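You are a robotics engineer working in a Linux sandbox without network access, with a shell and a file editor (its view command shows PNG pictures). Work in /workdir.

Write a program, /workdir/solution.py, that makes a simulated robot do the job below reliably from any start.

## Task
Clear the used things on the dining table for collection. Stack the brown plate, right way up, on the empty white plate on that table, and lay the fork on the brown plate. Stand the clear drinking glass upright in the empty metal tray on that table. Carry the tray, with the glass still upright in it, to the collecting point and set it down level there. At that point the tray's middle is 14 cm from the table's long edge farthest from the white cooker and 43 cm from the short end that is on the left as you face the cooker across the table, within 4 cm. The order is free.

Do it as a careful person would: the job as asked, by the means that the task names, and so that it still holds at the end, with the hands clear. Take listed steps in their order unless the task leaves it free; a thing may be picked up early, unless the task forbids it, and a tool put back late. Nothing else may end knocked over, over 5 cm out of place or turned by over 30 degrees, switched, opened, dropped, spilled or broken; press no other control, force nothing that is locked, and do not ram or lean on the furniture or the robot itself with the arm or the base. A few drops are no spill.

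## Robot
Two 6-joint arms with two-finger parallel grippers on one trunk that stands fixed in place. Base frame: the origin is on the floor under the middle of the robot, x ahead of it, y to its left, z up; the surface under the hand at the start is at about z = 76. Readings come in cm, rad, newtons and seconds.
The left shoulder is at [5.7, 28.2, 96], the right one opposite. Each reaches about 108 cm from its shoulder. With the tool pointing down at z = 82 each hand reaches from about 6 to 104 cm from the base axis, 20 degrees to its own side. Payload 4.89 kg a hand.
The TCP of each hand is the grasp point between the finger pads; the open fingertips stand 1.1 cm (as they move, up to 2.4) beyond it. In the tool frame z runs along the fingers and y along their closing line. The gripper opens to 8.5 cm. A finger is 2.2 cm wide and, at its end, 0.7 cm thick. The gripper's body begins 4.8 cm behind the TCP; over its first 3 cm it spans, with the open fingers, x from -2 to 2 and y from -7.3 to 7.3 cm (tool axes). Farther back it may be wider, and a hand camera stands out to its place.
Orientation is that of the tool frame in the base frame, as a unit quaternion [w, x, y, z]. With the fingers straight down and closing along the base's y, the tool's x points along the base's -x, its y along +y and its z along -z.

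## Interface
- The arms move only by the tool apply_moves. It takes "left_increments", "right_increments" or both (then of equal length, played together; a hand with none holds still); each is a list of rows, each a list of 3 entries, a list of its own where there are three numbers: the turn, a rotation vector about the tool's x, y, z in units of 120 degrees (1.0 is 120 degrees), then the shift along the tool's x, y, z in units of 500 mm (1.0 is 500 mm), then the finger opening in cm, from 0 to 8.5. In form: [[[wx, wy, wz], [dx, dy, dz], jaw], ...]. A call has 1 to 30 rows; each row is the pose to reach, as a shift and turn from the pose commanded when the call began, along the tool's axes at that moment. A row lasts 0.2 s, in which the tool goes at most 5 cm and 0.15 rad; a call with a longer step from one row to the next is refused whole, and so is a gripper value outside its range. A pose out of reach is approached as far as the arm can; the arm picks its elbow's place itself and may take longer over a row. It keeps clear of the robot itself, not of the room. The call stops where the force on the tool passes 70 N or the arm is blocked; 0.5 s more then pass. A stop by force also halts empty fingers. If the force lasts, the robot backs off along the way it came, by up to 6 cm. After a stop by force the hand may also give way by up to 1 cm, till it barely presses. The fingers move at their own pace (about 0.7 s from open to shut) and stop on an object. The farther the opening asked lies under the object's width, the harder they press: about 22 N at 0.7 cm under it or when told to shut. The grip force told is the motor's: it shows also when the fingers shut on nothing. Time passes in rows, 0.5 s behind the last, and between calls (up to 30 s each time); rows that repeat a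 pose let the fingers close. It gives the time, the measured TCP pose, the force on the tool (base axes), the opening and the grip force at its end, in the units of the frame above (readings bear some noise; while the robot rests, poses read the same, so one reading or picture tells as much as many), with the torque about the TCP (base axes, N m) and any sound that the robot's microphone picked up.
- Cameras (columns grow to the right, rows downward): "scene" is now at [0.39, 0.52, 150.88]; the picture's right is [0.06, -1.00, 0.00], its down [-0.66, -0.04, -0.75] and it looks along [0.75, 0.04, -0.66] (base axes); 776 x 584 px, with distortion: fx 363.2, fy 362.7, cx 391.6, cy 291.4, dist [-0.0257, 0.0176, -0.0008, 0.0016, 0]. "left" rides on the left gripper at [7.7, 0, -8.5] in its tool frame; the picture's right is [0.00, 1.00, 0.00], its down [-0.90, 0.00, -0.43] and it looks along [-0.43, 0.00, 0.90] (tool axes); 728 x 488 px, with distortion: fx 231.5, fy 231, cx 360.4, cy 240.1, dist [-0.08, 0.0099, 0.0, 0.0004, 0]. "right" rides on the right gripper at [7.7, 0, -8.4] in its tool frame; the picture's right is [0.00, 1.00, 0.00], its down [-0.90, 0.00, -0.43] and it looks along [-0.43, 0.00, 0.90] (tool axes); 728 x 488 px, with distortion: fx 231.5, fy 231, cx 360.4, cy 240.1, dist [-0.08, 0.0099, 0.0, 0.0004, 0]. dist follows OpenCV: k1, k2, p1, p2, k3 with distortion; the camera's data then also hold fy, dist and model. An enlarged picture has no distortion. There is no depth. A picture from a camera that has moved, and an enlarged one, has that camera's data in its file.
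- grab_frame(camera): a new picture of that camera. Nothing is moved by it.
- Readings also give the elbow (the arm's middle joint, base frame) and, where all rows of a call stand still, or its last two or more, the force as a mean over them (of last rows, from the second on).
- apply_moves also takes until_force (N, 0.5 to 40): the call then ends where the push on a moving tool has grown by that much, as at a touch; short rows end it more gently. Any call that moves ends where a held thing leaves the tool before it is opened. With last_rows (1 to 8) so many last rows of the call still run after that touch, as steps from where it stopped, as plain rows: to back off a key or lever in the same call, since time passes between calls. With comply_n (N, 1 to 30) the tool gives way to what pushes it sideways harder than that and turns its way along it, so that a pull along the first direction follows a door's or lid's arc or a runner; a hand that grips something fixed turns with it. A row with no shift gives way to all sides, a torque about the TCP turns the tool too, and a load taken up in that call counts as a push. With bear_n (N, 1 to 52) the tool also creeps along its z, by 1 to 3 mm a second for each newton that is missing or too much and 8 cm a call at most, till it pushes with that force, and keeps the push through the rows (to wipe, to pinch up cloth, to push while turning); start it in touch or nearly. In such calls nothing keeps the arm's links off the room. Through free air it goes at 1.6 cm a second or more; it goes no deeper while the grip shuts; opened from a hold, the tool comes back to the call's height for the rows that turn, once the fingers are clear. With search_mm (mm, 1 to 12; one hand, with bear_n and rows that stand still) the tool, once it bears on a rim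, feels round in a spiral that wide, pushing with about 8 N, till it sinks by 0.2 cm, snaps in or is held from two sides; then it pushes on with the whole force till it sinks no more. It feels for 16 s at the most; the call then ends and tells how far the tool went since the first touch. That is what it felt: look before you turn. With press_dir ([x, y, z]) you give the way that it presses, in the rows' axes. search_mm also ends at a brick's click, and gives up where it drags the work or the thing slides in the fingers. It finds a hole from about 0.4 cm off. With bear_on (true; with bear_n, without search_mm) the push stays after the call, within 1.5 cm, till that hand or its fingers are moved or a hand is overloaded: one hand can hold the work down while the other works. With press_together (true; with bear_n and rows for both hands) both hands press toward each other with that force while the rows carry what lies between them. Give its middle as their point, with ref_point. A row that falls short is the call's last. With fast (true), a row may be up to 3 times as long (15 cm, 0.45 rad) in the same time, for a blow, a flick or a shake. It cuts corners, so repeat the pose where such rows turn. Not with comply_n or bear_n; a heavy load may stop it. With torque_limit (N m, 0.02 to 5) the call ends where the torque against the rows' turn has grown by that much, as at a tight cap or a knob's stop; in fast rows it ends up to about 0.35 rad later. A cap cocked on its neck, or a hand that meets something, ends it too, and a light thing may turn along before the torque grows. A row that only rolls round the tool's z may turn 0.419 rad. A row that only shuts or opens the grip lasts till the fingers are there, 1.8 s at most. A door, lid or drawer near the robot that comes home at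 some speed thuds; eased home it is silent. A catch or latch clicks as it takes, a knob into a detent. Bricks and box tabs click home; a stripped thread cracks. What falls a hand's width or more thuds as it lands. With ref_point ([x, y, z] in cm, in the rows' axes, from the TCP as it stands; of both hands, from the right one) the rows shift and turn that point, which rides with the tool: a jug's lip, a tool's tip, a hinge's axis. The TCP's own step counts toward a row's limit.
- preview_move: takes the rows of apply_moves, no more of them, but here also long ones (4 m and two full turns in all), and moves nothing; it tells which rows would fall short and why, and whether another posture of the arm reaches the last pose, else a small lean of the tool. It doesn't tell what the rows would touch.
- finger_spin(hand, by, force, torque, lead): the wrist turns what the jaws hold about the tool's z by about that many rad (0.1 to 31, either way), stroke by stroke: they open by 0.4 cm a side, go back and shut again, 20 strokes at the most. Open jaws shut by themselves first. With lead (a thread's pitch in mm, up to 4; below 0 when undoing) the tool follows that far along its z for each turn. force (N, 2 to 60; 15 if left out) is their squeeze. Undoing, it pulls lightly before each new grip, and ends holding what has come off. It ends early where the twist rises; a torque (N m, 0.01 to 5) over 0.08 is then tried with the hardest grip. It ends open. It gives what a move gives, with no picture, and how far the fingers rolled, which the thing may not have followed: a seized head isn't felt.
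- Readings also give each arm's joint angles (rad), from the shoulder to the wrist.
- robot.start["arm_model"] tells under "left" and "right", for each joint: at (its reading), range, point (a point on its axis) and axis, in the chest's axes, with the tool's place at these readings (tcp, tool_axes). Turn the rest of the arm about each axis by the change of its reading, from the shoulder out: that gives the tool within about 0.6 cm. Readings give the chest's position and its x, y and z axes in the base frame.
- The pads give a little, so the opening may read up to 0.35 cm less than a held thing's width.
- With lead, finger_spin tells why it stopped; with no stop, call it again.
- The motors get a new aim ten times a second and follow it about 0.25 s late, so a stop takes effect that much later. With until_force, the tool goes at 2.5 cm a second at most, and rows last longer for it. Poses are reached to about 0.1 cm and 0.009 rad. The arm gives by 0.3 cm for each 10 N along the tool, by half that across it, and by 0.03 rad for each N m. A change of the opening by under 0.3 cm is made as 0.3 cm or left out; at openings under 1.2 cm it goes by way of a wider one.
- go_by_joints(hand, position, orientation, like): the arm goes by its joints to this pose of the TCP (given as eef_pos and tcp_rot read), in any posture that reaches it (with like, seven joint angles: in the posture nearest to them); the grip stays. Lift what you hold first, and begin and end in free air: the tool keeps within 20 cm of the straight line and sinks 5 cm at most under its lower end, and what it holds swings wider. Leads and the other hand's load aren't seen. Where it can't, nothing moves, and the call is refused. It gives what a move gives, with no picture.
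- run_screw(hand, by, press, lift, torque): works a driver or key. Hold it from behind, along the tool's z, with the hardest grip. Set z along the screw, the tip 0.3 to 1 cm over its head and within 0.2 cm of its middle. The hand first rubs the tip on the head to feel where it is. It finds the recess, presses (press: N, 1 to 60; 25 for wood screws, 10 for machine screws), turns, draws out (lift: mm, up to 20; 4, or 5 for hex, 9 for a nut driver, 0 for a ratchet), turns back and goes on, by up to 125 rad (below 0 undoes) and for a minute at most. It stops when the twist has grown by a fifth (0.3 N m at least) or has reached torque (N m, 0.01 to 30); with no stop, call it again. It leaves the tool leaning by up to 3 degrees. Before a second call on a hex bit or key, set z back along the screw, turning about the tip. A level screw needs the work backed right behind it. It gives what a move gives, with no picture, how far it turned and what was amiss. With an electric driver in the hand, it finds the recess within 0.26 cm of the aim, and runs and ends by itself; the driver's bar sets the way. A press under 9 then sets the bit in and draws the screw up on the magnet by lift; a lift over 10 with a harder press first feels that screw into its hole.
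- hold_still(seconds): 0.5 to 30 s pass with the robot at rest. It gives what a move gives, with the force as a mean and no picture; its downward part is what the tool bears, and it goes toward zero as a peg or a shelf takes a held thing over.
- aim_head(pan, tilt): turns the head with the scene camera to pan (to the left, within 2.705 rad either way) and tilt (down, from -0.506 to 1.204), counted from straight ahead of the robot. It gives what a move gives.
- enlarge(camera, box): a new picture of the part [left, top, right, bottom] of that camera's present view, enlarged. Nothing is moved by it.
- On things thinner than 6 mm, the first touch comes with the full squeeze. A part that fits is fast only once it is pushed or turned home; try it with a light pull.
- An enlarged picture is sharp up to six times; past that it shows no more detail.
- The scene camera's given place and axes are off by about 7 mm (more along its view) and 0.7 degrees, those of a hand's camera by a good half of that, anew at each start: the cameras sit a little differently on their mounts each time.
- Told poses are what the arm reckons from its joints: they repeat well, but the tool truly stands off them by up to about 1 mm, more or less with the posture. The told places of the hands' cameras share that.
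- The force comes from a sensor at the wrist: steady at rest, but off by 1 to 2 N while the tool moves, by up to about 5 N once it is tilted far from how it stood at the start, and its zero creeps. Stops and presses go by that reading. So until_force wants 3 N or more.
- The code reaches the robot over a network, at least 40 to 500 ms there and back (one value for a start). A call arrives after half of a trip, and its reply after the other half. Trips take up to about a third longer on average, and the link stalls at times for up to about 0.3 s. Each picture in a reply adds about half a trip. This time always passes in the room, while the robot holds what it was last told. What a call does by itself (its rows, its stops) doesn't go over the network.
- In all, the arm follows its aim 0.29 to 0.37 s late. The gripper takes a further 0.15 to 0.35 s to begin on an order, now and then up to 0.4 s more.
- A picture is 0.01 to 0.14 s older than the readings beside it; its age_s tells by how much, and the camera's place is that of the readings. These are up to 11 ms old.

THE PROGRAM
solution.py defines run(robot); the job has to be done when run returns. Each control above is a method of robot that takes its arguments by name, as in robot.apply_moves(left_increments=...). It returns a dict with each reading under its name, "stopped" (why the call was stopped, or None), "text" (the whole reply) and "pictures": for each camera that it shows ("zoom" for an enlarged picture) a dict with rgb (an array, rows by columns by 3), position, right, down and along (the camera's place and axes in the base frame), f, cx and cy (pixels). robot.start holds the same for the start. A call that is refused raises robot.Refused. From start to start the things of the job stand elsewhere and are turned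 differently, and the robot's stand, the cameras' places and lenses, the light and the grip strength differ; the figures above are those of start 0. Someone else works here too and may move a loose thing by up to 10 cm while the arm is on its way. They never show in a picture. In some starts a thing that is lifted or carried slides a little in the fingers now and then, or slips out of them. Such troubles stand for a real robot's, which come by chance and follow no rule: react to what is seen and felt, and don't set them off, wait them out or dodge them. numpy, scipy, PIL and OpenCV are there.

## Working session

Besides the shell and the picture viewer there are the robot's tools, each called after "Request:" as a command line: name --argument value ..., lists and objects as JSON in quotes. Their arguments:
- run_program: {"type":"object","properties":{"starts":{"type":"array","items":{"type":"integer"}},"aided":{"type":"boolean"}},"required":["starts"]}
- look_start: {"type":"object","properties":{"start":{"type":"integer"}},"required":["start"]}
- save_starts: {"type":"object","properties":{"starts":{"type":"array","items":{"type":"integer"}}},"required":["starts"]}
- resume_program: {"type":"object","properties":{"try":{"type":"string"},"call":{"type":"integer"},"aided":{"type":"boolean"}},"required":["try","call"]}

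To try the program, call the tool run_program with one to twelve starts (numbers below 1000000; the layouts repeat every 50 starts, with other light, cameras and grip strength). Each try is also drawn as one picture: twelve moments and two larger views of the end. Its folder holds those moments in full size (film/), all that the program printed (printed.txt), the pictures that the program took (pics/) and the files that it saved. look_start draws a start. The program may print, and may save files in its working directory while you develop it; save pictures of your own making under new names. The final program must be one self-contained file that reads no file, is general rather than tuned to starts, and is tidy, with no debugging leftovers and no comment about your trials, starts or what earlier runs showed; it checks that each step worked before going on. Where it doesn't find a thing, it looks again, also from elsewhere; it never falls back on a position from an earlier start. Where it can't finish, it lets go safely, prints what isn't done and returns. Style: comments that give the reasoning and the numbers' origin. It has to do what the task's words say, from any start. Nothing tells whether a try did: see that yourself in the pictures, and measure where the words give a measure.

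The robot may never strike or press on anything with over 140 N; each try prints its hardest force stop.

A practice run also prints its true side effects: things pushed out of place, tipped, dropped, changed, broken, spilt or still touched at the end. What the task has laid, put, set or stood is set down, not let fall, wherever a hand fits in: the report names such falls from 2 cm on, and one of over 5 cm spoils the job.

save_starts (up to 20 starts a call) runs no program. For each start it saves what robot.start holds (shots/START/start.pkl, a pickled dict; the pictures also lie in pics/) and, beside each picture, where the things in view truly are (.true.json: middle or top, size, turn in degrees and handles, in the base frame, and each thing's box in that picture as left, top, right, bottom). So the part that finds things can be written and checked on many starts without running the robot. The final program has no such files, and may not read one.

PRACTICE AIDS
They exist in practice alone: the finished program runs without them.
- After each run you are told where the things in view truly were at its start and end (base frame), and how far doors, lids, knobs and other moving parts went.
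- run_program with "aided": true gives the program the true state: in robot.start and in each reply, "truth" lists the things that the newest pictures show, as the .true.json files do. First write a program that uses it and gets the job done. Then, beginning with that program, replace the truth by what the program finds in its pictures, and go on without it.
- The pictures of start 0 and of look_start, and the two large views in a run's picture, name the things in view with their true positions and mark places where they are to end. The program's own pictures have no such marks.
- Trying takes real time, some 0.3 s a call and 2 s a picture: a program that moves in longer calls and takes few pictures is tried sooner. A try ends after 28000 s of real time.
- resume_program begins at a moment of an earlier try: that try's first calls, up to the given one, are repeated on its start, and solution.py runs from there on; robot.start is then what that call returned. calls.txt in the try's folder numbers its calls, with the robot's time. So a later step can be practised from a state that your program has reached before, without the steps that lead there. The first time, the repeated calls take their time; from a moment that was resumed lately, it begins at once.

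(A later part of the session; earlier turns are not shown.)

Request:
run_program --starts '[627,642,645,600,601,602,603,604,605,606,607,608]'

```text
start 627: the program ran to its end; ended at 443 s after 179 calls; force stops 0; side effects: none; picture: runs/060_start627/film.png
truly, at the start (base frame, cm): plate middle [65.0, 21.0, 77.4], turned -90.0 degrees; plate middle [91.0, 31.0, 77.4], turned -90.0 degrees; fork middle [78.2, -4.3, 76.4], turned 5.0 degrees; glass middle [81.0, 3.4, 80.7], turned -159.0 degrees; baking tin middle [75.8, -20.7, 78.3], turned 163.0 degrees; dinner place top [70.0, 35.0, 76.0], turned -90.0 degrees; mug middle [90.8, 47.5, 80.6], turned -60.0 degrees; green napkin middle [70.2, -43.1, 76.1], its own corners [[56.3, -32.5, 76.1], [59.2, -56.2, 76.1], [83.2, -53.5, 76.1], [80.3, -29.8, 76.6]], 100% lying open
truly, at the end (base frame, cm): plate middle [90.7, 31.0, 78.3], turned -78.0 degrees; plate middle [91.0, 31.0, 77.4], turned -91.0 degrees; fork middle [90.9, 30.7, 79.3], turned 0.0 degrees; glass middle [67.0, 26.6, 81.1], turned -52.0 degrees; baking tin middle [66.9, 26.9, 78.2], turned -91.0 degrees; dinner place top [70.0, 35.0, 76.0], turned -90.0 degrees; green napkin middle [70.1, -43.2, 76.1], its own corners [[56.6, -32.4, 76.1], [59.3, -56.1, 76.1], [83.2, -53.0, 76.1], [79.9, -30.7, 76.5]], 100% lying open
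Done.

start 642: the program ran to its end; ended at 423 s after 183 calls; force stops 0; side effects: none; picture: runs/060_start642/film.png
truly, at the start (base frame, cm): plate middle [55.0, 16.0, 77.4], turned -90.0 degrees; plate middle [81.0, 26.0, 77.4], turned -90.0 degrees; fork middle [65.1, -9.8, 76.4], turned -6.0 degrees; glass middle [69.0, -2.8, 80.7], turned 90.0 degrees; baking tin middle [58.6, -27.5, 78.3], turned -6.0 degrees; dinner place top [60.0, 30.0, 76.0], turned -90.0 degrees; mug middle [80.8, 42.5, 80.6], turned -60.0 degrees; green napkin middle [60.2, -48.1, 76.1], its own corners [[46.3, -37.4, 76.1], [49.2, -61.2, 76.1], [73.2, -58.5, 76.1], [70.3, -34.8, 76.6]], 100% lying open
truly, at the end (base frame, cm): plate middle [80.7, 26.1, 78.3], turned -63.0 degrees; plate middle [81.0, 26.0, 77.4], turned -90.0 degrees; fork middle [80.7, 25.9, 79.3], turned 0.0 degrees; glass middle [57.5, 21.7, 81.1], turned 103.0 degrees; baking tin middle [57.5, 21.6, 78.2], turned 90.0 degrees; dinner place top [60.0, 30.0, 76.0], turned -90.0 degrees; green napkin middle [60.3, -48.3, 76.1], its own corners [[46.7, -37.6, 76.1], [49.6, -61.3, 76.1], [73.5, -58.0, 76.1], [69.7, -35.7, 76.6]], 100% lying open; mug middle [80.8, 42.5, 80.6], turned -60.0 degrees
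truly, parts that move: egg box lid turns from 0 (shut) to 150 (open) degrees: -0 at the start, -0 to -0 on the way, -0 at the end
Done.

start 645: the program ran to its end; ended at 522 s after 209 calls; force stops 0; side effects: none; picture: runs/060_start645/film.png
truly, at the start (base frame, cm): plate middle [65.2, 20.8, 77.4], turned -89.0 degrees; plate middle [91.0, 26.0, 77.4], turned -90.0 degrees; fork middle [69.0, -1.1, 76.4], turned -90.0 degrees; glass middle [80.0, -2.9, 80.7], turned 139.0 degrees; baking tin middle [78.5, -27.3, 78.3], turned -23.0 degrees; dinner place top [70.0, 30.0, 76.0], turned -90.0 degrees; green napkin middle [70.2, -48.1, 76.1], its own corners [[56.3, -37.5, 76.1], [59.2, -61.2, 76.1], [83.2, -58.5, 76.1], [80.3, -34.8, 76.6]], 100% lying open
truly, at the end (base frame, cm): plate middle [91.1, 26.3, 78.3], turned -92.0 degrees; plate middle [91.0, 26.0, 77.4], turned -90.0 degrees; fork middle [91.6, 26.1, 79.2], turned -60.0 degrees; glass middle [67.7, 21.5, 81.1], turned -114.0 degrees; baking tin middle [67.4, 21.9, 78.2], turned 91.0 degrees; dinner place top [70.0, 30.0, 76.0], turned -90.0 degrees; green napkin middle [71.4, -46.7, 76.1], its own corners [[58.1, -35.8, 76.1], [60.6, -59.6, 76.1], [84.5, -56.4, 76.1], [80.2, -33.9, 76.5]], 100% lying open
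Done.

start 600: the program ran to its end; ended at 281 s after 110 calls; force stops 0; side effects: none; picture: runs/060_start600/film.png
truly, at the start (base frame, cm): plate middle [58.8, 18.2, 77.4], turned -97.0 degrees; plate middle [86.0, 26.0, 77.4], turned -90.0 degrees; fork middle [74.7, -4.5, 76.4], turned 7.0 degrees; glass middle [86.8, 4.5, 80.7], turned -109.0 degrees; baking tin middle [77.6, -23.1, 78.2], turned 4.0 degrees; dinner place top [65.0, 30.0, 76.0], turned -90.0 degrees; mug middle [85.8, 42.5, 80.6], turned -60.0 degrees
truly, at the end (base frame, cm): plate middle [85.7, 26.1, 78.3], turned -70.0 degrees; plate middle [86.0, 26.0, 77.4], turned -91.0 degrees; fork middle [85.9, 25.8, 79.2], turned 0.0 degrees; glass middle [62.3, 21.7, 81.1], turned -24.0 degrees; baking tin middle [62.3, 22.0, 78.2], turned 90.0 degrees; dinner place top [65.0, 30.0, 76.0], turned -90.0 degrees; green napkin middle [65.2, -48.1, 76.1], its own corners [[51.3, -37.4, 76.1], [54.2, -61.2, 76.1], [78.2, -58.5, 76.1], [75.3, -34.8, 76.6]], 100% lying open; mug middle [85.8, 42.5, 80.6], turned -60.0 degrees
Done.

start 601: the program ran to its end; ended at 523 s after 211 calls; force stops 0; side effects: none; picture: runs/060_start601/film.png
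truly, at the start (base frame, cm): plate middle [65.0, 16.0, 77.4], turned -90.0 degrees; plate middle [91.0, 26.0, 77.4], turned -90.0 degrees; fork middle [76.7, -0.2, 76.4], turned -10.0 degrees; glass middle [80.0, -10.8, 80.7], turned 42.0 degrees; baking tin middle [75.9, -35.1, 78.3], turned -176.0 degrees; dinner place top [70.0, 30.0, 76.0], turned -90.0 degrees; green napkin middle [70.2, -48.1, 76.1], its own corners [[56.3, -37.4, 76.1], [59.2, -61.2, 76.1], [83.2, -58.5, 76.1], [80.3, -34.8, 76.6]], 100% lying open; mug middle [90.8, 42.5, 80.6], turned -60.0 degrees
truly, at the end (base frame, cm): plate middle [90.6, 26.0, 78.3], turned -78.0 degrees; plate middle [91.0, 26.0, 77.4], turned -90.0 degrees; fork middle [90.5, 25.9, 79.3], turned -15.0 degrees; glass middle [69.4, 22.8, 81.1], turned 55.0 degrees; baking tin middle [67.4, 22.0, 78.2], turned -90.0 degrees; dinner place top [70.0, 30.0, 76.0], turned -90.0 degrees; green napkin middle [70.3, -48.0, 76.1], its own corners [[56.4, -37.6, 76.1], [60.0, -61.2, 76.1], [83.8, -57.4, 76.1], [80.0, -35.5, 76.6]], 100% lying open
Done.

start 602: the program ran to its end; ended at 455 s after 198 calls; force stops 0; side effects: none; picture: runs/060_start602/film.png
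truly, at the start (base frame, cm): plate middle [63.1, 16.0, 77.4], turned 170.0 degrees; plate middle [91.0, 26.0, 77.4], turned -90.0 degrees; fork middle [77.1, -0.5, 76.4], turned -170.0 degrees; glass middle [84.4, -9.6, 80.7], turned -68.0 degrees; baking tin middle [69.4, -28.6, 78.3], turned -10.0 degrees; dinner place top [70.0, 30.0, 76.0], turned -90.0 degrees; mug middle [90.8, 42.5, 80.6], turned -60.0 degrees; green napkin middle [70.2, -48.1, 76.1], its own corners [[56.3, -37.5, 76.1], [59.2, -61.2, 76.1], [83.2, -58.5, 76.1], [80.3, -34.8, 76.6]], 100% lying open
truly, at the end (base frame, cm): plate middle [91.4, 26.2, 78.3], turned -172.0 degrees; plate middle [91.2, 25.9, 77.4], turned -90.0 degrees; fork middle [91.1, 26.1, 79.3], turned 180.0 degrees; glass middle [67.6, 22.4, 81.1], turned -56.0 degrees; baking tin middle [67.5, 22.1, 78.2], turned 91.0 degrees; dinner place top [70.0, 30.0, 76.0], turned -90.0 degrees; green napkin middle [70.2, -48.1, 76.1], its own corners [[56.6, -37.3, 76.1], [59.5, -61.1, 76.1], [83.4, -57.9, 76.1], [80.1, -35.7, 77.3]], 100% lying open
truly, parts that move: egg box lid turns from 0 (shut) to 150 (open) degrees: -0 at the start, -0 to -0 on the way, -0 at the end
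Done.

start 603: the program ran to its end; ended at 231 s after 110 calls; force stops 0; side effects: none; picture: runs/060_start603/film.png
truly, at the start (base frame, cm): plate middle [60.0, 11.0, 77.4], turned -90.0 degrees; plate middle [86.0, 21.0, 77.4], turned -90.0 degrees; fork middle [64.0, -6.1, 76.4], turned -90.0 degrees; glass middle [80.8, -10.5, 80.7], turned 90.0 degrees; baking tin middle [72.9, -29.0, 78.2], turned -166.0 degrees; dinner place top [65.0, 25.0, 76.0], turned -90.0 degrees; green napkin middle [65.2, -53.1, 76.1], its own corners [[51.3, -42.4, 76.1], [54.2, -66.2, 76.1], [78.2, -63.5, 76.1], [75.3, -39.8, 76.6]], 100% lying open; mug middle [85.8, 37.5, 80.6], turned -60.0 degrees
truly, at the end (base frame, cm): plate middle [85.9, 21.0, 78.3], turned -60.0 degrees; plate middle [86.0, 21.0, 77.4], turned -90.0 degrees; fork middle [85.6, 21.1, 79.2], turned -60.0 degrees; glass middle [61.9, 16.9, 81.1], turned 163.0 degrees; baking tin middle [62.0, 16.8, 78.2], turned -90.0 degrees; dinner place top [65.0, 25.0, 76.0], turned -90.0 degrees; green napkin middle [65.2, -53.1, 76.1], its own corners [[51.3, -42.4, 76.1], [54.2, -66.2, 76.1], [78.2, -63.5, 76.1], [75.3, -39.8, 76.6]], 100% lying open; mug middle [85.8, 37.5, 80.6], turned -60.0 degrees
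Done.

start 604: the program ran to its end; ended at 359 s after 163 calls; force stops 0; side effects: none; picture: runs/060_start604/film.png
truly, at the start (base frame, cm): plate middle [65.0, 21.0, 77.4], turned -90.0 degrees; plate middle [91.0, 31.0, 77.4], turned -90.0 degrees; fork middle [69.1, 2.5, 76.4], turned 159.0 degrees; glass middle [93.8, 9.3, 80.7], turned -99.0 degrees; baking tin middle [78.6, -24.9, 78.3], turned 171.0 degrees; dinner place top [70.0, 35.0, 76.0], turned -90.0 degrees; green napkin middle [70.2, -43.1, 76.1], its own corners [[56.3, -32.5, 76.1], [59.2, -56.2, 76.1], [83.2, -53.5, 76.1], [80.3, -29.8, 76.6]], 100% lying open
truly, at the end (base frame, cm): plate middle [90.7, 31.0, 78.3], turned -79.0 degrees; plate middle [91.0, 31.0, 77.4], turned -90.0 degrees; fork middle [90.6, 31.0, 79.3], turned 150.0 degrees; glass middle [67.1, 26.6, 81.1], turned -175.0 degrees; baking tin middle [67.1, 26.6, 78.2], turned 90.0 degrees; dinner place top [70.0, 35.0, 76.0], turned -90.0 degrees; green napkin middle [70.1, -43.1, 76.1], its own corners [[56.4, -32.5, 76.1], [59.6, -56.2, 76.1], [83.5, -52.7, 76.1], [79.6, -30.5, 76.6]], 100% lying open
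truly, parts that move: egg box lid turns from 0 (shut) to 150 (open) degrees: -0 at the start, -0 to -0 on the way, -0 at the end
Done.

start 605: the program ran to its end; ended at 450 s after 184 calls; force stops 0; side effects: none; picture: runs/060_start605/film.png
truly, at the start (base frame, cm): plate middle [60.0, 11.0, 77.4], turned -90.0 degrees; plate middle [86.0, 21.0, 77.4], turned -90.0 degrees; fork middle [64.5, -12.6, 76.4], turned 94.0 degrees; glass middle [75.1, -9.8, 80.7], turned -143.0 degrees; baking tin middle [63.0, -34.1, 78.3], turned -175.0 degrees; dinner place top [65.0, 25.0, 76.0], turned -90.0 degrees; mug middle [85.8, 37.5, 80.6], turned -60.0 degrees
truly, at the end (base frame, cm): plate middle [85.9, 20.9, 78.3], turned -60.0 degrees; plate middle [86.0, 21.0, 77.4], turned -90.0 degrees; fork middle [85.6, 21.0, 79.3], turned 105.0 degrees; glass middle [62.5, 16.8, 81.1], turned -128.0 degrees; baking tin middle [62.3, 16.7, 78.2], turned -90.0 degrees; dinner place top [65.0, 25.0, 76.0], turned -90.0 degrees; green napkin middle [65.4, -53.2, 76.1], its own corners [[51.9, -42.4, 76.1], [54.5, -66.1, 76.1], [78.5, -63.2, 76.1], [75.0, -40.8, 76.6]], 100% lying open; mug middle [85.8, 37.5, 80.6], turned -60.0 degrees
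truly, parts that move: egg box lid turns from 0 (shut) to 150 (open) degrees: -0 at the start, -0 to -0 on the way, -0 at the end
Done.

start 606: the program ran to its end; ended at 242 s after 110 calls; force stops 0; side effects: none; picture: runs/060_start606/film.png
truly, at the start (base frame, cm): plate middle [65.0, 16.0, 77.4], turned -90.0 degrees; plate middle [91.0, 26.0, 77.4], turned -90.0 degrees; fork middle [69.0, -1.1, 76.4], turned -90.0 degrees; glass middle [85.8, -3.9, 80.7], turned 108.0 degrees; baking tin middle [69.0, -27.5, 78.3], turned -156.0 degrees; dinner place top [70.0, 30.0, 76.0], turned -90.0 degrees; mug middle [90.8, 42.5, 80.6], turned -60.0 degrees
truly, at the end (base frame, cm): plate middle [90.7, 26.2, 78.3], turned -91.0 degrees; plate middle [91.0, 26.0, 77.4], turned -90.0 degrees; fork middle [90.9, 26.0, 79.2], turned -60.0 degrees; glass middle [66.8, 21.9, 81.1], turned 175.0 degrees; baking tin middle [66.9, 22.1, 78.2], turned -91.0 degrees; dinner place top [70.0, 30.0, 76.0], turned -90.0 degrees; green napkin middle [70.2, -48.1, 76.1], its own corners [[56.3, -37.4, 76.1], [59.2, -61.2, 76.1], [83.2, -58.5, 76.1], [80.3, -34.8, 76.6]], 100% lying open
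Done.

start 607: the program ran to its end; ended at 241 s after 111 calls; force stops 0; side effects: none; picture: runs/060_start607/film.png
truly, at the start (base frame, cm): plate middle [57.1, 15.7, 77.4], turned -176.0 degrees; plate middle [86.0, 21.0, 77.4], turned -90.0 degrees; fork middle [66.2, -7.6, 76.4], turned 34.0 degrees; glass middle [88.2, -3.9, 80.7], turned -31.0 degrees; baking tin middle [58.9, -31.5, 78.3], turned 87.0 degrees; dinner place top [65.0, 25.0, 76.0], turned -90.0 degrees; green napkin middle [65.2, -53.1, 76.1], its own corners [[51.3, -42.5, 76.0], [54.2, -66.2, 76.1], [78.2, -63.5, 76.1], [75.3, -39.8, 76.6]], 100% lying open; mug middle [85.8, 37.5, 80.6], turned -60.0 degrees
truly, at the end (base frame, cm): plate middle [85.7, 20.9, 78.3], turned -151.0 degrees; plate middle [86.0, 21.0, 77.4], turned -90.0 degrees; fork middle [85.8, 20.8, 79.3], turned 15.0 degrees; glass middle [62.6, 17.1, 81.1], turned 154.0 degrees; baking tin middle [62.4, 17.1, 78.2], turned -90.0 degrees; dinner place top [65.0, 25.0, 76.0], turned -90.0 degrees; green napkin middle [65.2, -53.1, 76.1], its own corners [[51.3, -42.4, 76.1], [54.2, -66.2, 76.1], [78.2, -63.5, 76.1], [75.3, -39.8, 76.6]], 100% lying open; mug middle [85.8, 37.5, 80.6], turned -60.0 degrees
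Done.

start 608: the program ran to its end; ended at 481 s after 194 calls; force stops 0; side effects: none; picture: runs/060_start608/film.png
truly, at the start (base frame, cm): plate middle [60.0, 16.0, 77.4], turned -90.0 degrees; plate middle [86.0, 26.0, 77.4], turned -90.0 degrees; fork middle [74.8, -6.2, 76.4], turned -88.0 degrees; glass middle [87.7, -13.8, 80.7], turned 115.0 degrees; baking tin middle [72.1, -29.7, 78.3], turned 2.0 degrees; dinner place top [65.0, 30.0, 76.0], turned -90.0 degrees; green napkin middle [65.2, -48.1, 76.1], its own corners [[51.3, -37.4, 76.1], [54.2, -61.2, 76.1], [78.2, -58.5, 76.1], [75.3, -34.8, 76.6]], 100% lying open
truly, at the end (base frame, cm): plate middle [85.8, 25.9, 78.3], turned -62.0 degrees; plate middle [86.0, 26.0, 77.4], turned -90.0 degrees; fork middle [85.7, 25.8, 79.3], turned -45.0 degrees; glass middle [61.9, 21.8, 81.1], turned 137.0 degrees; baking tin middle [62.0, 22.0, 78.2], turned 90.0 degrees; dinner place top [65.0, 30.0, 76.0], turned -90.0 degrees; green napkin middle [65.1, -49.3, 76.2], its own corners [[52.5, -38.1, 76.1], [55.3, -61.8, 76.1], [78.3, -55.1, 76.1], [75.0, -39.1, 76.6]], 89% lying open; mug middle [85.8, 42.5, 80.6], turned -60.0 degrees
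Done.
```

View /workdir/runs/060_start608/film.png

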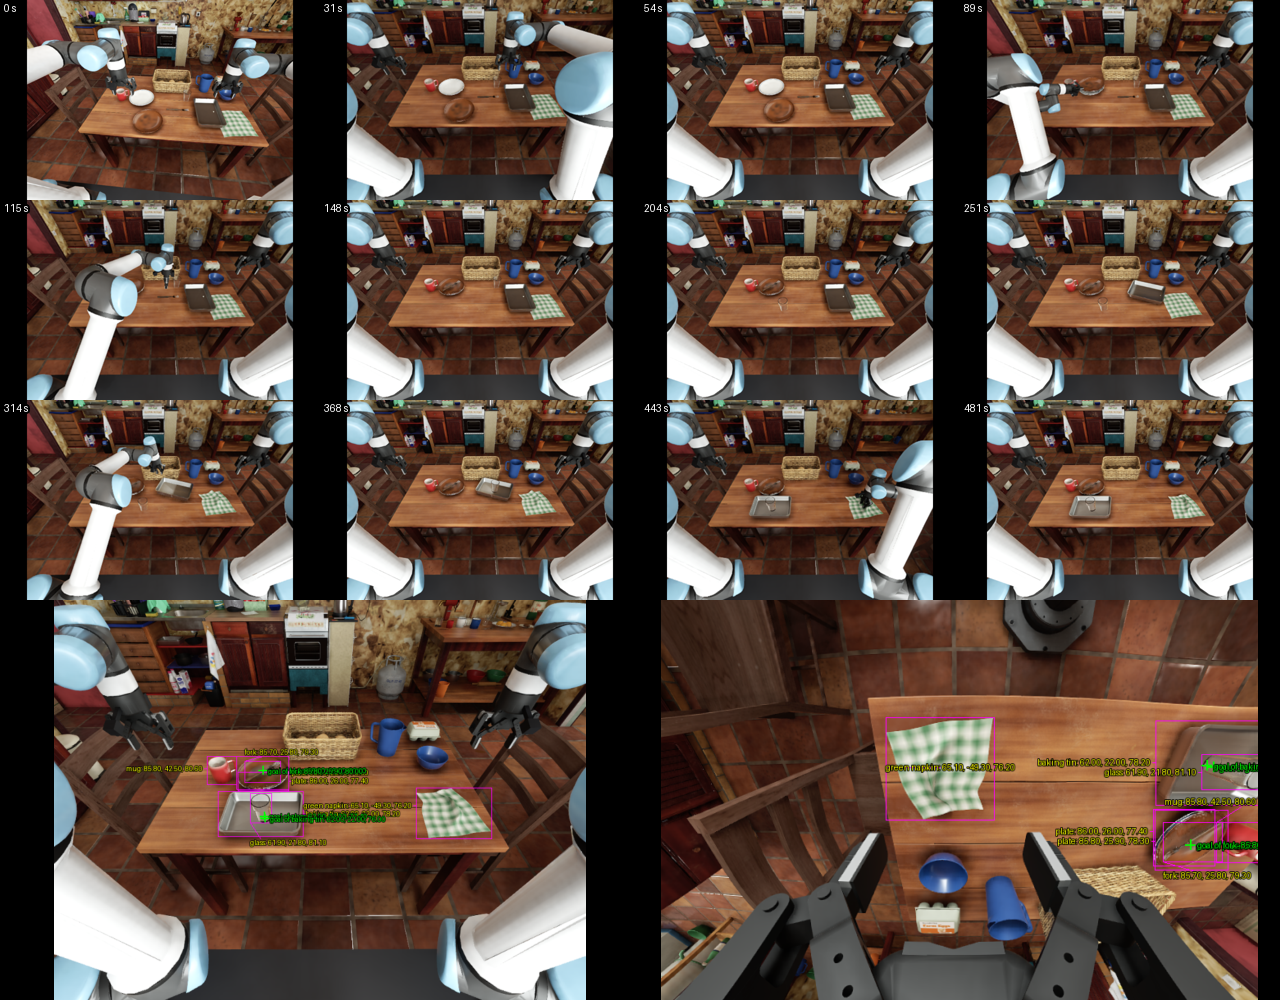

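View /workdir/runs/060_start645/film.png

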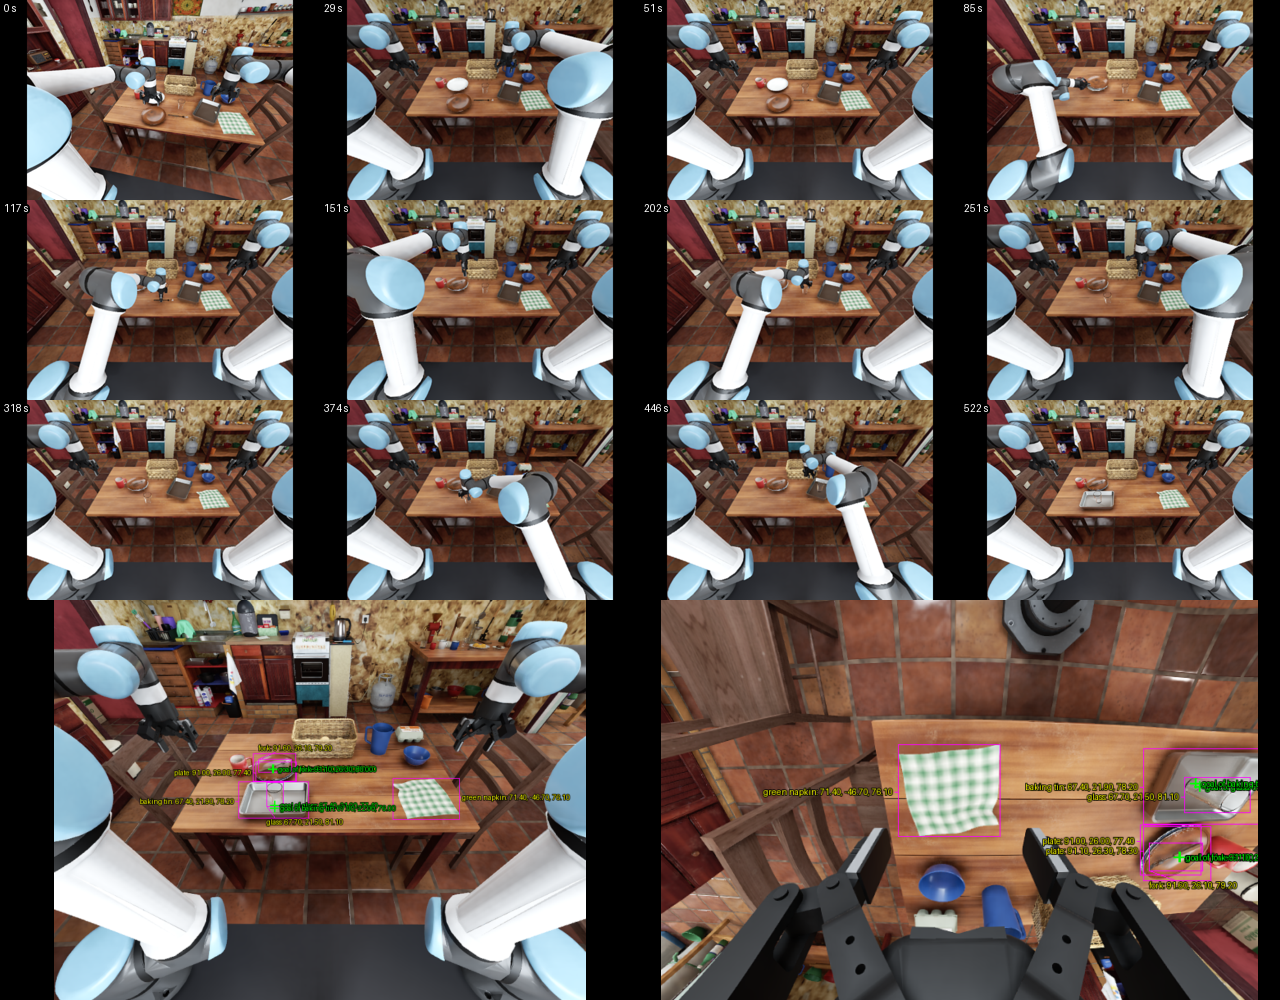

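```bash
cd /workdir; ls runs/060_start608; cat runs/060_start608/printed.txt; head -c 1500 runs/060_start608/calls.txt; cat tools/an.sh
```

```text
calls.txt
film
film.png
pics
printed.txt
solution.py
Done.
1 2.4 s apply_moves
2 4.7 s apply_moves
3 6.0 s aim_head
4 9.8 s apply_moves
5 10.1 s grab_frame
6 14.0 s apply_moves
7 14.2 s grab_frame
8 18.2 s apply_moves
9 18.5 s grab_frame
10 22.4 s apply_moves
11 26.4 s apply_moves
12 26.6 s grab_frame
13 30.5 s apply_moves
14 30.8 s grab_frame
15 34.8 s apply_moves
16 35.0 s grab_frame
17 39.0 s apply_moves
18 39.2 s grab_frame
19 39.5 s enlarge
20 39.8 s enlarge
21 40.1 s enlarge
22 51.9 s apply_moves
23 52.1 s enlarge
24 53.7 s apply_moves
25 54.0 s grab_frame
26 54.3 s enlarge
27 54.6 s enlarge
28 55.0 s enlarge
29 67.1 s apply_moves
30 71.4 s apply_moves
31 71.6 s enlarge
32 75.3 s apply_moves
33 77.7 s apply_moves
34 79.8 s apply_moves
35 82.5 s apply_moves
36 82.7 s enlarge
37 83.1 s enlarge
38 86.0 s apply_moves
39 86.2 s enlarge
40 86.6 s enlarge
41 89.1 s apply_moves
42 91.4 s apply_moves
43 93.3 s apply_moves
44 95.8 s apply_moves
45 97.6 s apply_moves
46 100.9 s apply_moves
47 101.1 s grab_frame
48 101.5 s enlarge
49 101.8 s enlarge
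50 102.2 s enlarge
51 114.9 s apply_moves
52 119.0 s apply_moves
53 119.2 s enlarge
54 123.3 s apply_moves
55 125.6 s apply_moves
56 127.4 s apply_moves
57 131.7 s apply_moves
58 131.9 s enlarge
59 134.1 s apply_moves
60 134.3 s enlarge
61 136.4 s apply_moves
62 138.3 s apply_moves
63 140.6 s apply_moves
64 142.9 s apply_moves
65 144.8 s apply_moves
66 147.9 s apply_moves
67 148.1 s grab_frame
68 148.4 s enlarge
69 148.8 s enlarge
70 149.2 s enlarge
71 169.6 s apply_moves
72 173.6 s apply_moves#!/bin/bash
# anomalies of a batch
for r in /workdir/runs/$1*; do echo "== $(basename $r): $(grep PLAN $r/notes.txt | awk '{printf "%s-%s ",$3,$4}' | sed 's/goal-//g')"; grep -h "FAILED\|STOP\|SOUND\|None\|e[2-9]\.[0-9]!!\|e1[0-9]\.[0-9]!!\|sunk [0-9.]* true [12]\|sunk [12]\|REFUSED" $r/notes.txt | sed -e 's/ | .*//' -e 's/,76\.0//g' | sed -E 's/ [a-z]+\([^)]*\)e[01]\.[0-9]!?!?( |$)/ /g; s/ [a-z]+\([^)]*\)e[01]\.[0-9]!?!?( |$)/ /g' | cut -c1-130 | head -${2:-14}; done
```

Request:
run_program --starts '[610,611,613,615,617,619,621,623,625,626,628,630]'

```text
start 610: the program ran to its end; ended at 229 s after 110 calls; force stops 0; side effects: none; picture: runs/061_start610/film.png
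truly, at the start (base frame, cm): plate middle [53.8, 18.8, 77.4], turned 84.0 degrees; plate middle [81.0, 21.0, 77.4], turned -90.0 degrees; fork middle [56.9, -9.0, 76.4], turned -20.0 degrees; glass middle [76.4, -9.8, 80.7], turned -152.0 degrees; baking tin middle [56.5, -33.1, 78.3], turned -110.0 degrees; dinner place top [60.0, 25.0, 76.0], turned -90.0 degrees; mug middle [80.8, 37.5, 80.6], turned -60.0 degrees; green napkin middle [60.2, -53.1, 76.1], its own corners [[46.3, -42.4, 76.1], [49.2, -66.2, 76.1], [73.2, -63.5, 76.1], [70.3, -39.8, 76.6]], 100% lying open
truly, at the end (base frame, cm): plate middle [80.7, 21.2, 78.3], turned 113.0 degrees; plate middle [81.0, 21.0, 77.4], turned -90.0 degrees; fork middle [80.5, 21.1, 79.3], turned -15.0 degrees; glass middle [57.5, 16.6, 81.1], turned -132.0 degrees; baking tin middle [57.3, 16.5, 78.2], turned -90.0 degrees; dinner place top [60.0, 25.0, 76.0], turned -90.0 degrees; green napkin middle [60.2, -53.1, 76.1], its own corners [[46.3, -42.4, 76.1], [49.2, -66.2, 76.1], [73.2, -63.5, 76.1], [70.3, -39.8, 76.6]], 100% lying open; mug middle [80.8, 37.5, 80.6], turned -60.0 degrees
Done.

start 611: the program ran to its end; ended at 372 s after 163 calls; force stops 0; side effects: none; picture: runs/061_start611/film.png
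truly, at the start (base frame, cm): plate middle [60.0, 16.0, 77.4], turned -90.0 degrees; plate middle [86.0, 26.0, 77.4], turned -90.0 degrees; fork middle [66.5, -3.2, 76.4], turned -152.0 degrees; glass middle [88.2, 7.6, 80.7], turned -82.0 degrees; baking tin middle [66.1, -27.3, 78.3], turned -9.0 degrees; dinner place top [65.0, 30.0, 76.0], turned -90.0 degrees; mug middle [85.8, 42.5, 80.6], turned -60.0 degrees; green napkin middle [65.2, -48.1, 76.1], its own corners [[51.3, -37.4, 76.1], [54.2, -61.2, 76.1], [78.2, -58.5, 76.1], [75.3, -34.8, 76.6]], 100% lying open
truly, at the end (base frame, cm): plate middle [85.8, 25.9, 78.3], turned -61.0 degrees; plate middle [86.0, 26.0, 77.4], turned -90.0 degrees; fork middle [85.6, 25.9, 79.2], turned -165.0 degrees; glass middle [62.5, 21.9, 81.1], turned -157.0 degrees; baking tin middle [62.5, 21.6, 78.2], turned -90.0 degrees; dinner place top [65.0, 30.0, 76.0], turned -90.0 degrees; green napkin middle [65.1, -48.2, 76.1], its own corners [[51.6, -37.3, 76.1], [54.3, -61.1, 76.1], [78.3, -58.0, 76.1], [74.4, -36.4, 78.4]], 100% lying open; mug middle [85.8, 42.5, 80.6], turned -60.0 degrees
truly, parts that move: egg box lid turns from 0 (shut) to 150 (open) degrees: -0 at the start, -0 to -0 on the way, -0 at the end
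Done.

start 613: the program ran to its end; ended at 381 s after 165 calls; force stops 0; side effects: none; picture: runs/061_start613/film.png
truly, at the start (base frame, cm): plate middle [64.8, 4.9, 77.4], turned -168.0 degrees; plate middle [91.0, 21.0, 77.4], turned -90.0 degrees; fork middle [81.6, -11.2, 76.4], turned 6.0 degrees; glass middle [92.5, 1.8, 80.7], turned -78.0 degrees; baking tin middle [82.4, -32.4, 78.3], turned -89.0 degrees; dinner place top [70.0, 25.0, 76.0], turned -90.0 degrees; green napkin middle [70.2, -53.1, 76.1], its own corners [[56.3, -42.5, 76.1], [59.2, -66.2, 76.1], [83.2, -63.5, 76.1], [80.3, -39.8, 76.6]], 100% lying open
truly, at the end (base frame, cm): plate middle [90.8, 21.2, 78.3], turned -155.0 degrees; plate middle [91.0, 21.0, 77.4], turned -90.0 degrees; fork middle [91.0, 21.1, 79.3], turned 0.0 degrees; glass middle [66.5, 16.6, 81.1], turned -64.0 degrees; baking tin middle [66.7, 16.9, 78.2], turned -91.0 degrees; dinner place top [70.0, 25.0, 76.0], turned -90.0 degrees; green napkin middle [69.5, -53.1, 76.1], its own corners [[55.9, -42.7, 76.1], [59.4, -66.4, 76.1], [83.1, -62.2, 76.1], [78.0, -40.1, 76.4]], 100% lying open
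Done.

start 615: the program ran to its end; ended at 232 s after 110 calls; force stops 0; side effects: none; picture: runs/061_start615/film.png
truly, at the start (base frame, cm): plate middle [58.5, 17.9, 77.4], turned 17.0 degrees; plate middle [86.0, 21.0, 77.4], turned -90.0 degrees; fork middle [61.8, -10.8, 76.4], turned 1.0 degrees; glass middle [78.4, 3.0, 80.7], turned -29.0 degrees; baking tin middle [59.6, -33.1, 78.3], turned -88.0 degrees; dinner place top [65.0, 25.0, 76.0], turned -90.0 degrees; mug middle [85.8, 37.5, 80.6], turned -60.0 degrees
truly, at the end (base frame, cm): plate middle [85.8, 21.0, 78.3], turned 47.0 degrees; plate middle [86.0, 21.0, 77.4], turned -90.0 degrees; fork middle [85.8, 20.7, 79.3], turned -15.0 degrees; glass middle [62.5, 17.1, 81.1], turned -20.0 degrees; baking tin middle [62.0, 16.8, 78.2], turned -90.0 degrees; dinner place top [65.0, 25.0, 76.0], turned -90.0 degrees; green napkin middle [65.2, -53.1, 76.1], its own corners [[51.3, -42.4, 76.1], [54.2, -66.2, 76.1], [78.2, -63.5, 76.1], [75.3, -39.8, 76.6]], 100% lying open; mug middle [85.8, 37.5, 80.6], turned -60.0 degrees
Done.

start 617: the program ran to its end; ended at 396 s after 173 calls; force stops 0; side effects: none; picture: runs/061_start617/film.png
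truly, at the start (base frame, cm): plate middle [60.0, 16.0, 77.4], turned -90.0 degrees; plate middle [86.0, 26.0, 77.4], turned -90.0 degrees; fork middle [64.0, -1.1, 76.4], turned -90.0 degrees; glass middle [82.7, 1.2, 80.7], turned 51.0 degrees; baking tin middle [68.2, -29.0, 78.3], turned 18.0 degrees; dinner place top [65.0, 30.0, 76.0], turned -90.0 degrees; green napkin middle [65.2, -48.1, 76.1], its own corners [[51.3, -37.4, 76.1], [54.2, -61.2, 76.1], [78.2, -58.5, 76.1], [75.3, -34.8, 76.6]], 100% lying open; mug middle [85.8, 42.5, 80.6], turned -60.0 degrees
truly, at the end (base frame, cm): plate middle [85.6, 25.9, 78.3], turned -62.0 degrees; plate middle [86.0, 26.0, 77.4], turned -90.0 degrees; fork middle [85.3, 25.7, 79.3], turned -45.0 degrees; glass middle [62.3, 21.6, 81.1], turned 165.0 degrees; baking tin middle [62.1, 21.8, 78.2], turned 90.0 degrees; dinner place top [65.0, 30.0, 76.0], turned -90.0 degrees; green napkin middle [65.0, -47.9, 76.1], its own corners [[51.6, -37.3, 76.1], [54.4, -61.0, 76.1], [78.2, -57.6, 76.1], [74.7, -35.0, 76.6]], 100% lying open; mug middle [85.8, 42.5, 80.6], turned -60.0 degrees
Done.

start 619: the program ran to its end; ended at 231 s after 110 calls; force stops 0; side effects: none; picture: runs/061_start619/film.png
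truly, at the start (base frame, cm): plate middle [58.5, 21.5, 77.4], turned -175.0 degrees; plate middle [86.0, 26.0, 77.4], turned -90.0 degrees; fork middle [66.0, -0.6, 76.4], turned 69.0 degrees; glass middle [88.4, -11.5, 80.7], turned -55.0 degrees; baking tin middle [63.4, -27.2, 78.3], turned -165.0 degrees; dinner place top [65.0, 30.0, 76.0], turned -90.0 degrees; green napkin middle [65.2, -48.1, 76.1], its own corners [[51.3, -37.5, 76.0], [54.2, -61.2, 76.1], [78.2, -58.5, 76.1], [75.3, -34.8, 76.6]], 100% lying open; bowl middle [94.0, -50.0, 79.1], turned -90.0 degrees; milk jug middle [106.1, -30.1, 83.5], turned -120.0 degrees
truly, at the end (base frame, cm): plate middle [85.8, 26.1, 78.3], turned -149.0 degrees; plate middle [86.0, 26.0, 77.4], turned -90.0 degrees; fork middle [85.7, 26.1, 79.3], turned 90.0 degrees; glass middle [62.1, 22.0, 81.1], turned 15.0 degrees; baking tin middle [62.3, 22.1, 78.2], turned -90.0 degrees; dinner place top [65.0, 30.0, 76.0], turned -90.0 degrees; green napkin middle [65.2, -48.1, 76.1], its own corners [[51.3, -37.4, 76.1], [54.2, -61.2, 76.1], [78.2, -58.5, 76.1], [75.3, -34.8, 76.6]], 100% lying open; mug middle [85.8, 42.5, 80.6], turned -60.0 degrees
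Done.

start 621: the program ran to its end; ended at 485 s after 192 calls; force stops 0; side effects: none; picture: runs/061_start621/film.png
truly, at the start (base frame, cm): plate middle [62.4, 20.0, 77.4], turned 177.0 degrees; plate middle [86.0, 26.0, 77.4], turned -90.0 degrees; fork middle [76.3, 0.3, 76.4], turned 11.0 degrees; glass middle [80.6, -8.0, 80.7], turned -76.0 degrees; baking tin middle [75.0, -28.4, 78.3], turned -176.0 degrees; dinner place top [65.0, 30.0, 76.0], turned -90.0 degrees
truly, at the end (base frame, cm): plate middle [85.7, 25.7, 78.3], turned -160.0 degrees; plate middle [86.0, 26.0, 77.4], turned -90.0 degrees; fork middle [86.0, 25.9, 79.3], turned 0.0 degrees; glass middle [61.9, 21.7, 81.1], turned -55.0 degrees; baking tin middle [62.3, 22.0, 78.2], turned -89.0 degrees; dinner place top [65.0, 30.0, 76.0], turned -90.0 degrees; green napkin middle [65.3, -48.1, 76.1], its own corners [[51.7, -37.4, 76.1], [54.7, -61.1, 76.1], [78.6, -57.8, 76.1], [74.7, -35.2, 76.6]], 100% lying open; mug middle [85.8, 42.5, 80.6], turned -60.0 degrees
Done.

start 623: the program ran to its end; ended at 382 s after 172 calls; force stops 0; side effects: none; picture: runs/061_start623/film.png
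truly, at the start (base frame, cm): plate middle [65.0, 16.0, 77.4], turned -90.0 degrees; plate middle [91.0, 26.0, 77.4], turned -90.0 degrees; fork middle [69.0, -1.1, 76.4], turned -90.0 degrees; glass middle [84.4, -0.3, 80.7], turned 159.0 degrees; baking tin middle [78.8, -28.5, 78.3], turned 97.0 degrees; dinner place top [70.0, 30.0, 76.0], turned -90.0 degrees
truly, at the end (base frame, cm): plate middle [90.8, 25.9, 78.3], turned -92.0 degrees; plate middle [91.0, 26.0, 77.4], turned -90.0 degrees; fork middle [90.7, 25.8, 79.3], turned -45.0 degrees; glass middle [66.9, 21.9, 81.1], turned 95.0 degrees; baking tin middle [67.0, 21.6, 78.2], turned 89.0 degrees; dinner place top [70.0, 30.0, 76.0], turned -90.0 degrees; green napkin middle [70.1, -48.0, 76.1], its own corners [[56.3, -37.5, 76.1], [59.6, -61.2, 76.1], [83.5, -57.7, 76.1], [79.5, -35.1, 76.6]], 100% lying open
Done.

start 625: the program ran to its end; ended at 427 s after 164 calls; force stops 0; side effects: none; picture: runs/061_start625/film.png
truly, at the start (base frame, cm): plate middle [65.0, 16.0, 77.4], turned -90.0 degrees; plate middle [91.0, 26.0, 77.4], turned -90.0 degrees; fork middle [73.3, -3.2, 76.4], turned 24.0 degrees; glass middle [89.5, 6.7, 80.7], turned 21.0 degrees; baking tin middle [74.2, -27.4, 78.3], turned -172.0 degrees; dinner place top [70.0, 30.0, 76.0], turned -90.0 degrees; green napkin middle [70.2, -48.1, 76.1], its own corners [[56.3, -37.5, 76.1], [59.2, -61.2, 76.1], [83.2, -58.5, 76.1], [80.3, -34.8, 76.5]], 100% lying open; bowl middle [99.0, -50.0, 79.1], turned -90.0 degrees; milk jug middle [111.1, -30.1, 83.5], turned -120.0 degrees
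truly, at the end (base frame, cm): plate middle [90.7, 26.1, 78.3], turned -75.0 degrees; plate middle [91.0, 26.1, 77.4], turned -91.0 degrees; fork middle [90.8, 26.0, 79.3], turned 15.0 degrees; glass middle [67.4, 21.5, 81.1], turned 125.0 degrees; baking tin middle [67.3, 21.9, 78.2], turned -90.0 degrees; dinner place top [70.0, 30.0, 76.0], turned -90.0 degrees; green napkin middle [70.0, -48.0, 76.1], its own corners [[56.2, -37.9, 76.1], [59.9, -61.5, 76.1], [83.6, -57.1, 76.1], [79.2, -35.0, 76.6]], 100% lying open
Done.

start 626: the program ran to its end; ended at 474 s after 201 calls; force stops 0; side effects: none; picture: runs/061_start626/film.png
truly, at the start (base frame, cm): plate middle [64.0, 26.4, 77.4], turned 5.0 degrees; plate middle [91.0, 31.0, 77.4], turned -90.0 degrees; fork middle [72.6, 2.9, 76.4], turned 132.0 degrees; glass middle [88.7, 4.3, 80.7], turned -62.0 degrees; baking tin middle [70.0, -21.9, 78.3], turned 168.0 degrees; dinner place top [70.0, 35.0, 76.0], turned -90.0 degrees
truly, at the end (base frame, cm): plate middle [91.2, 30.7, 78.3], turned 17.0 degrees; plate middle [91.0, 31.0, 77.4], turned -90.0 degrees; fork middle [91.0, 30.8, 79.3], turned 135.0 degrees; glass middle [67.0, 27.1, 81.1], turned -127.0 degrees; baking tin middle [67.2, 27.0, 78.2], turned 90.0 degrees; dinner place top [70.0, 35.0, 76.0], turned -90.0 degrees; green napkin middle [70.3, -43.1, 76.1], its own corners [[56.6, -32.4, 76.1], [59.5, -56.1, 76.1], [83.5, -52.9, 76.1], [80.0, -30.4, 76.6]], 100% lying open
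Done.

start 628: the program ran to its end; ended at 456 s after 183 calls; force stops 0; side effects: none; picture: runs/061_start628/film.png
truly, at the start (base frame, cm): plate middle [63.2, 17.4, 77.4], turned -156.0 degrees; plate middle [91.0, 21.0, 77.4], turned -90.0 degrees; fork middle [72.1, -7.9, 76.4], turned 18.0 degrees; glass middle [87.4, -8.3, 80.7], turned -115.0 degrees; baking tin middle [81.5, -32.7, 78.3], turned -173.0 degrees; dinner place top [70.0, 25.0, 76.0], turned -90.0 degrees; green napkin middle [70.2, -53.1, 76.1], its own corners [[56.3, -42.5, 76.1], [59.2, -66.2, 76.1], [83.2, -63.5, 76.1], [80.3, -39.8, 76.6]], 100% lying open; mug middle [90.8, 37.5, 80.6], turned -60.0 degrees
truly, at the end (base frame, cm): plate middle [90.7, 21.1, 78.3], turned -145.0 degrees; plate middle [91.0, 21.0, 77.4], turned -91.0 degrees; fork middle [90.6, 20.9, 79.3], turned 15.0 degrees; glass middle [66.9, 16.8, 81.1], turned -100.0 degrees; baking tin middle [67.1, 16.7, 78.2], turned -90.0 degrees; dinner place top [70.0, 25.0, 76.0], turned -90.0 degrees; green napkin middle [70.1, -53.0, 76.1], its own corners [[56.7, -42.2, 76.1], [59.3, -65.9, 76.1], [83.2, -62.9, 76.1], [80.0, -40.5, 76.6]], 100% lying open
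truly, parts that move: egg box lid turns from 0 (shut) to 150 (open) degrees: -0 at the start, -0 to -0 on the way, -0 at the end
Done.

start 630: the program ran to its end; ended at 392 s after 163 calls; force stops 0; side effects: none; picture: runs/061_start630/film.png
truly, at the start (base frame, cm): plate middle [59.6, 14.5, 77.4], turned -168.0 degrees; plate middle [86.0, 31.0, 77.4], turned -90.0 degrees; fork middle [65.6, -3.1, 76.4], turned -11.0 degrees; glass middle [86.0, 5.7, 80.7], turned -139.0 degrees; baking tin middle [68.9, -29.5, 78.3], turned -7.0 degrees; dinner place top [65.0, 35.0, 76.0], turned -90.0 degrees; mug middle [85.8, 47.5, 80.6], turned -60.0 degrees; green napkin middle [65.2, -43.1, 76.1], its own corners [[51.3, -32.4, 76.1], [54.2, -56.2, 76.1], [78.2, -53.5, 76.1], [75.3, -29.8, 76.6]], 100% lying open
truly, at the end (base frame, cm): plate middle [85.7, 31.2, 78.3], turned -140.0 degrees; plate middle [86.0, 31.0, 77.4], turned -90.0 degrees; fork middle [86.0, 30.8, 79.3], turned -15.0 degrees; glass middle [62.1, 26.8, 81.1], turned 166.0 degrees; baking tin middle [62.4, 26.8, 78.2], turned -90.0 degrees; dinner place top [65.0, 35.0, 76.0], turned -90.0 degrees; green napkin middle [65.0, -43.0, 76.1], its own corners [[51.3, -32.5, 76.1], [54.5, -56.1, 76.1], [78.3, -52.7, 76.1], [74.4, -29.8, 76.6]], 100% lying open; mug middle [85.8, 47.5, 80.6], turned -60.0 degrees
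truly, parts that move: egg box lid turns from 0 (shut) to 150 (open) degrees: -0 at the start, -0 to -0 on the way, -0 at the end
Done.
```

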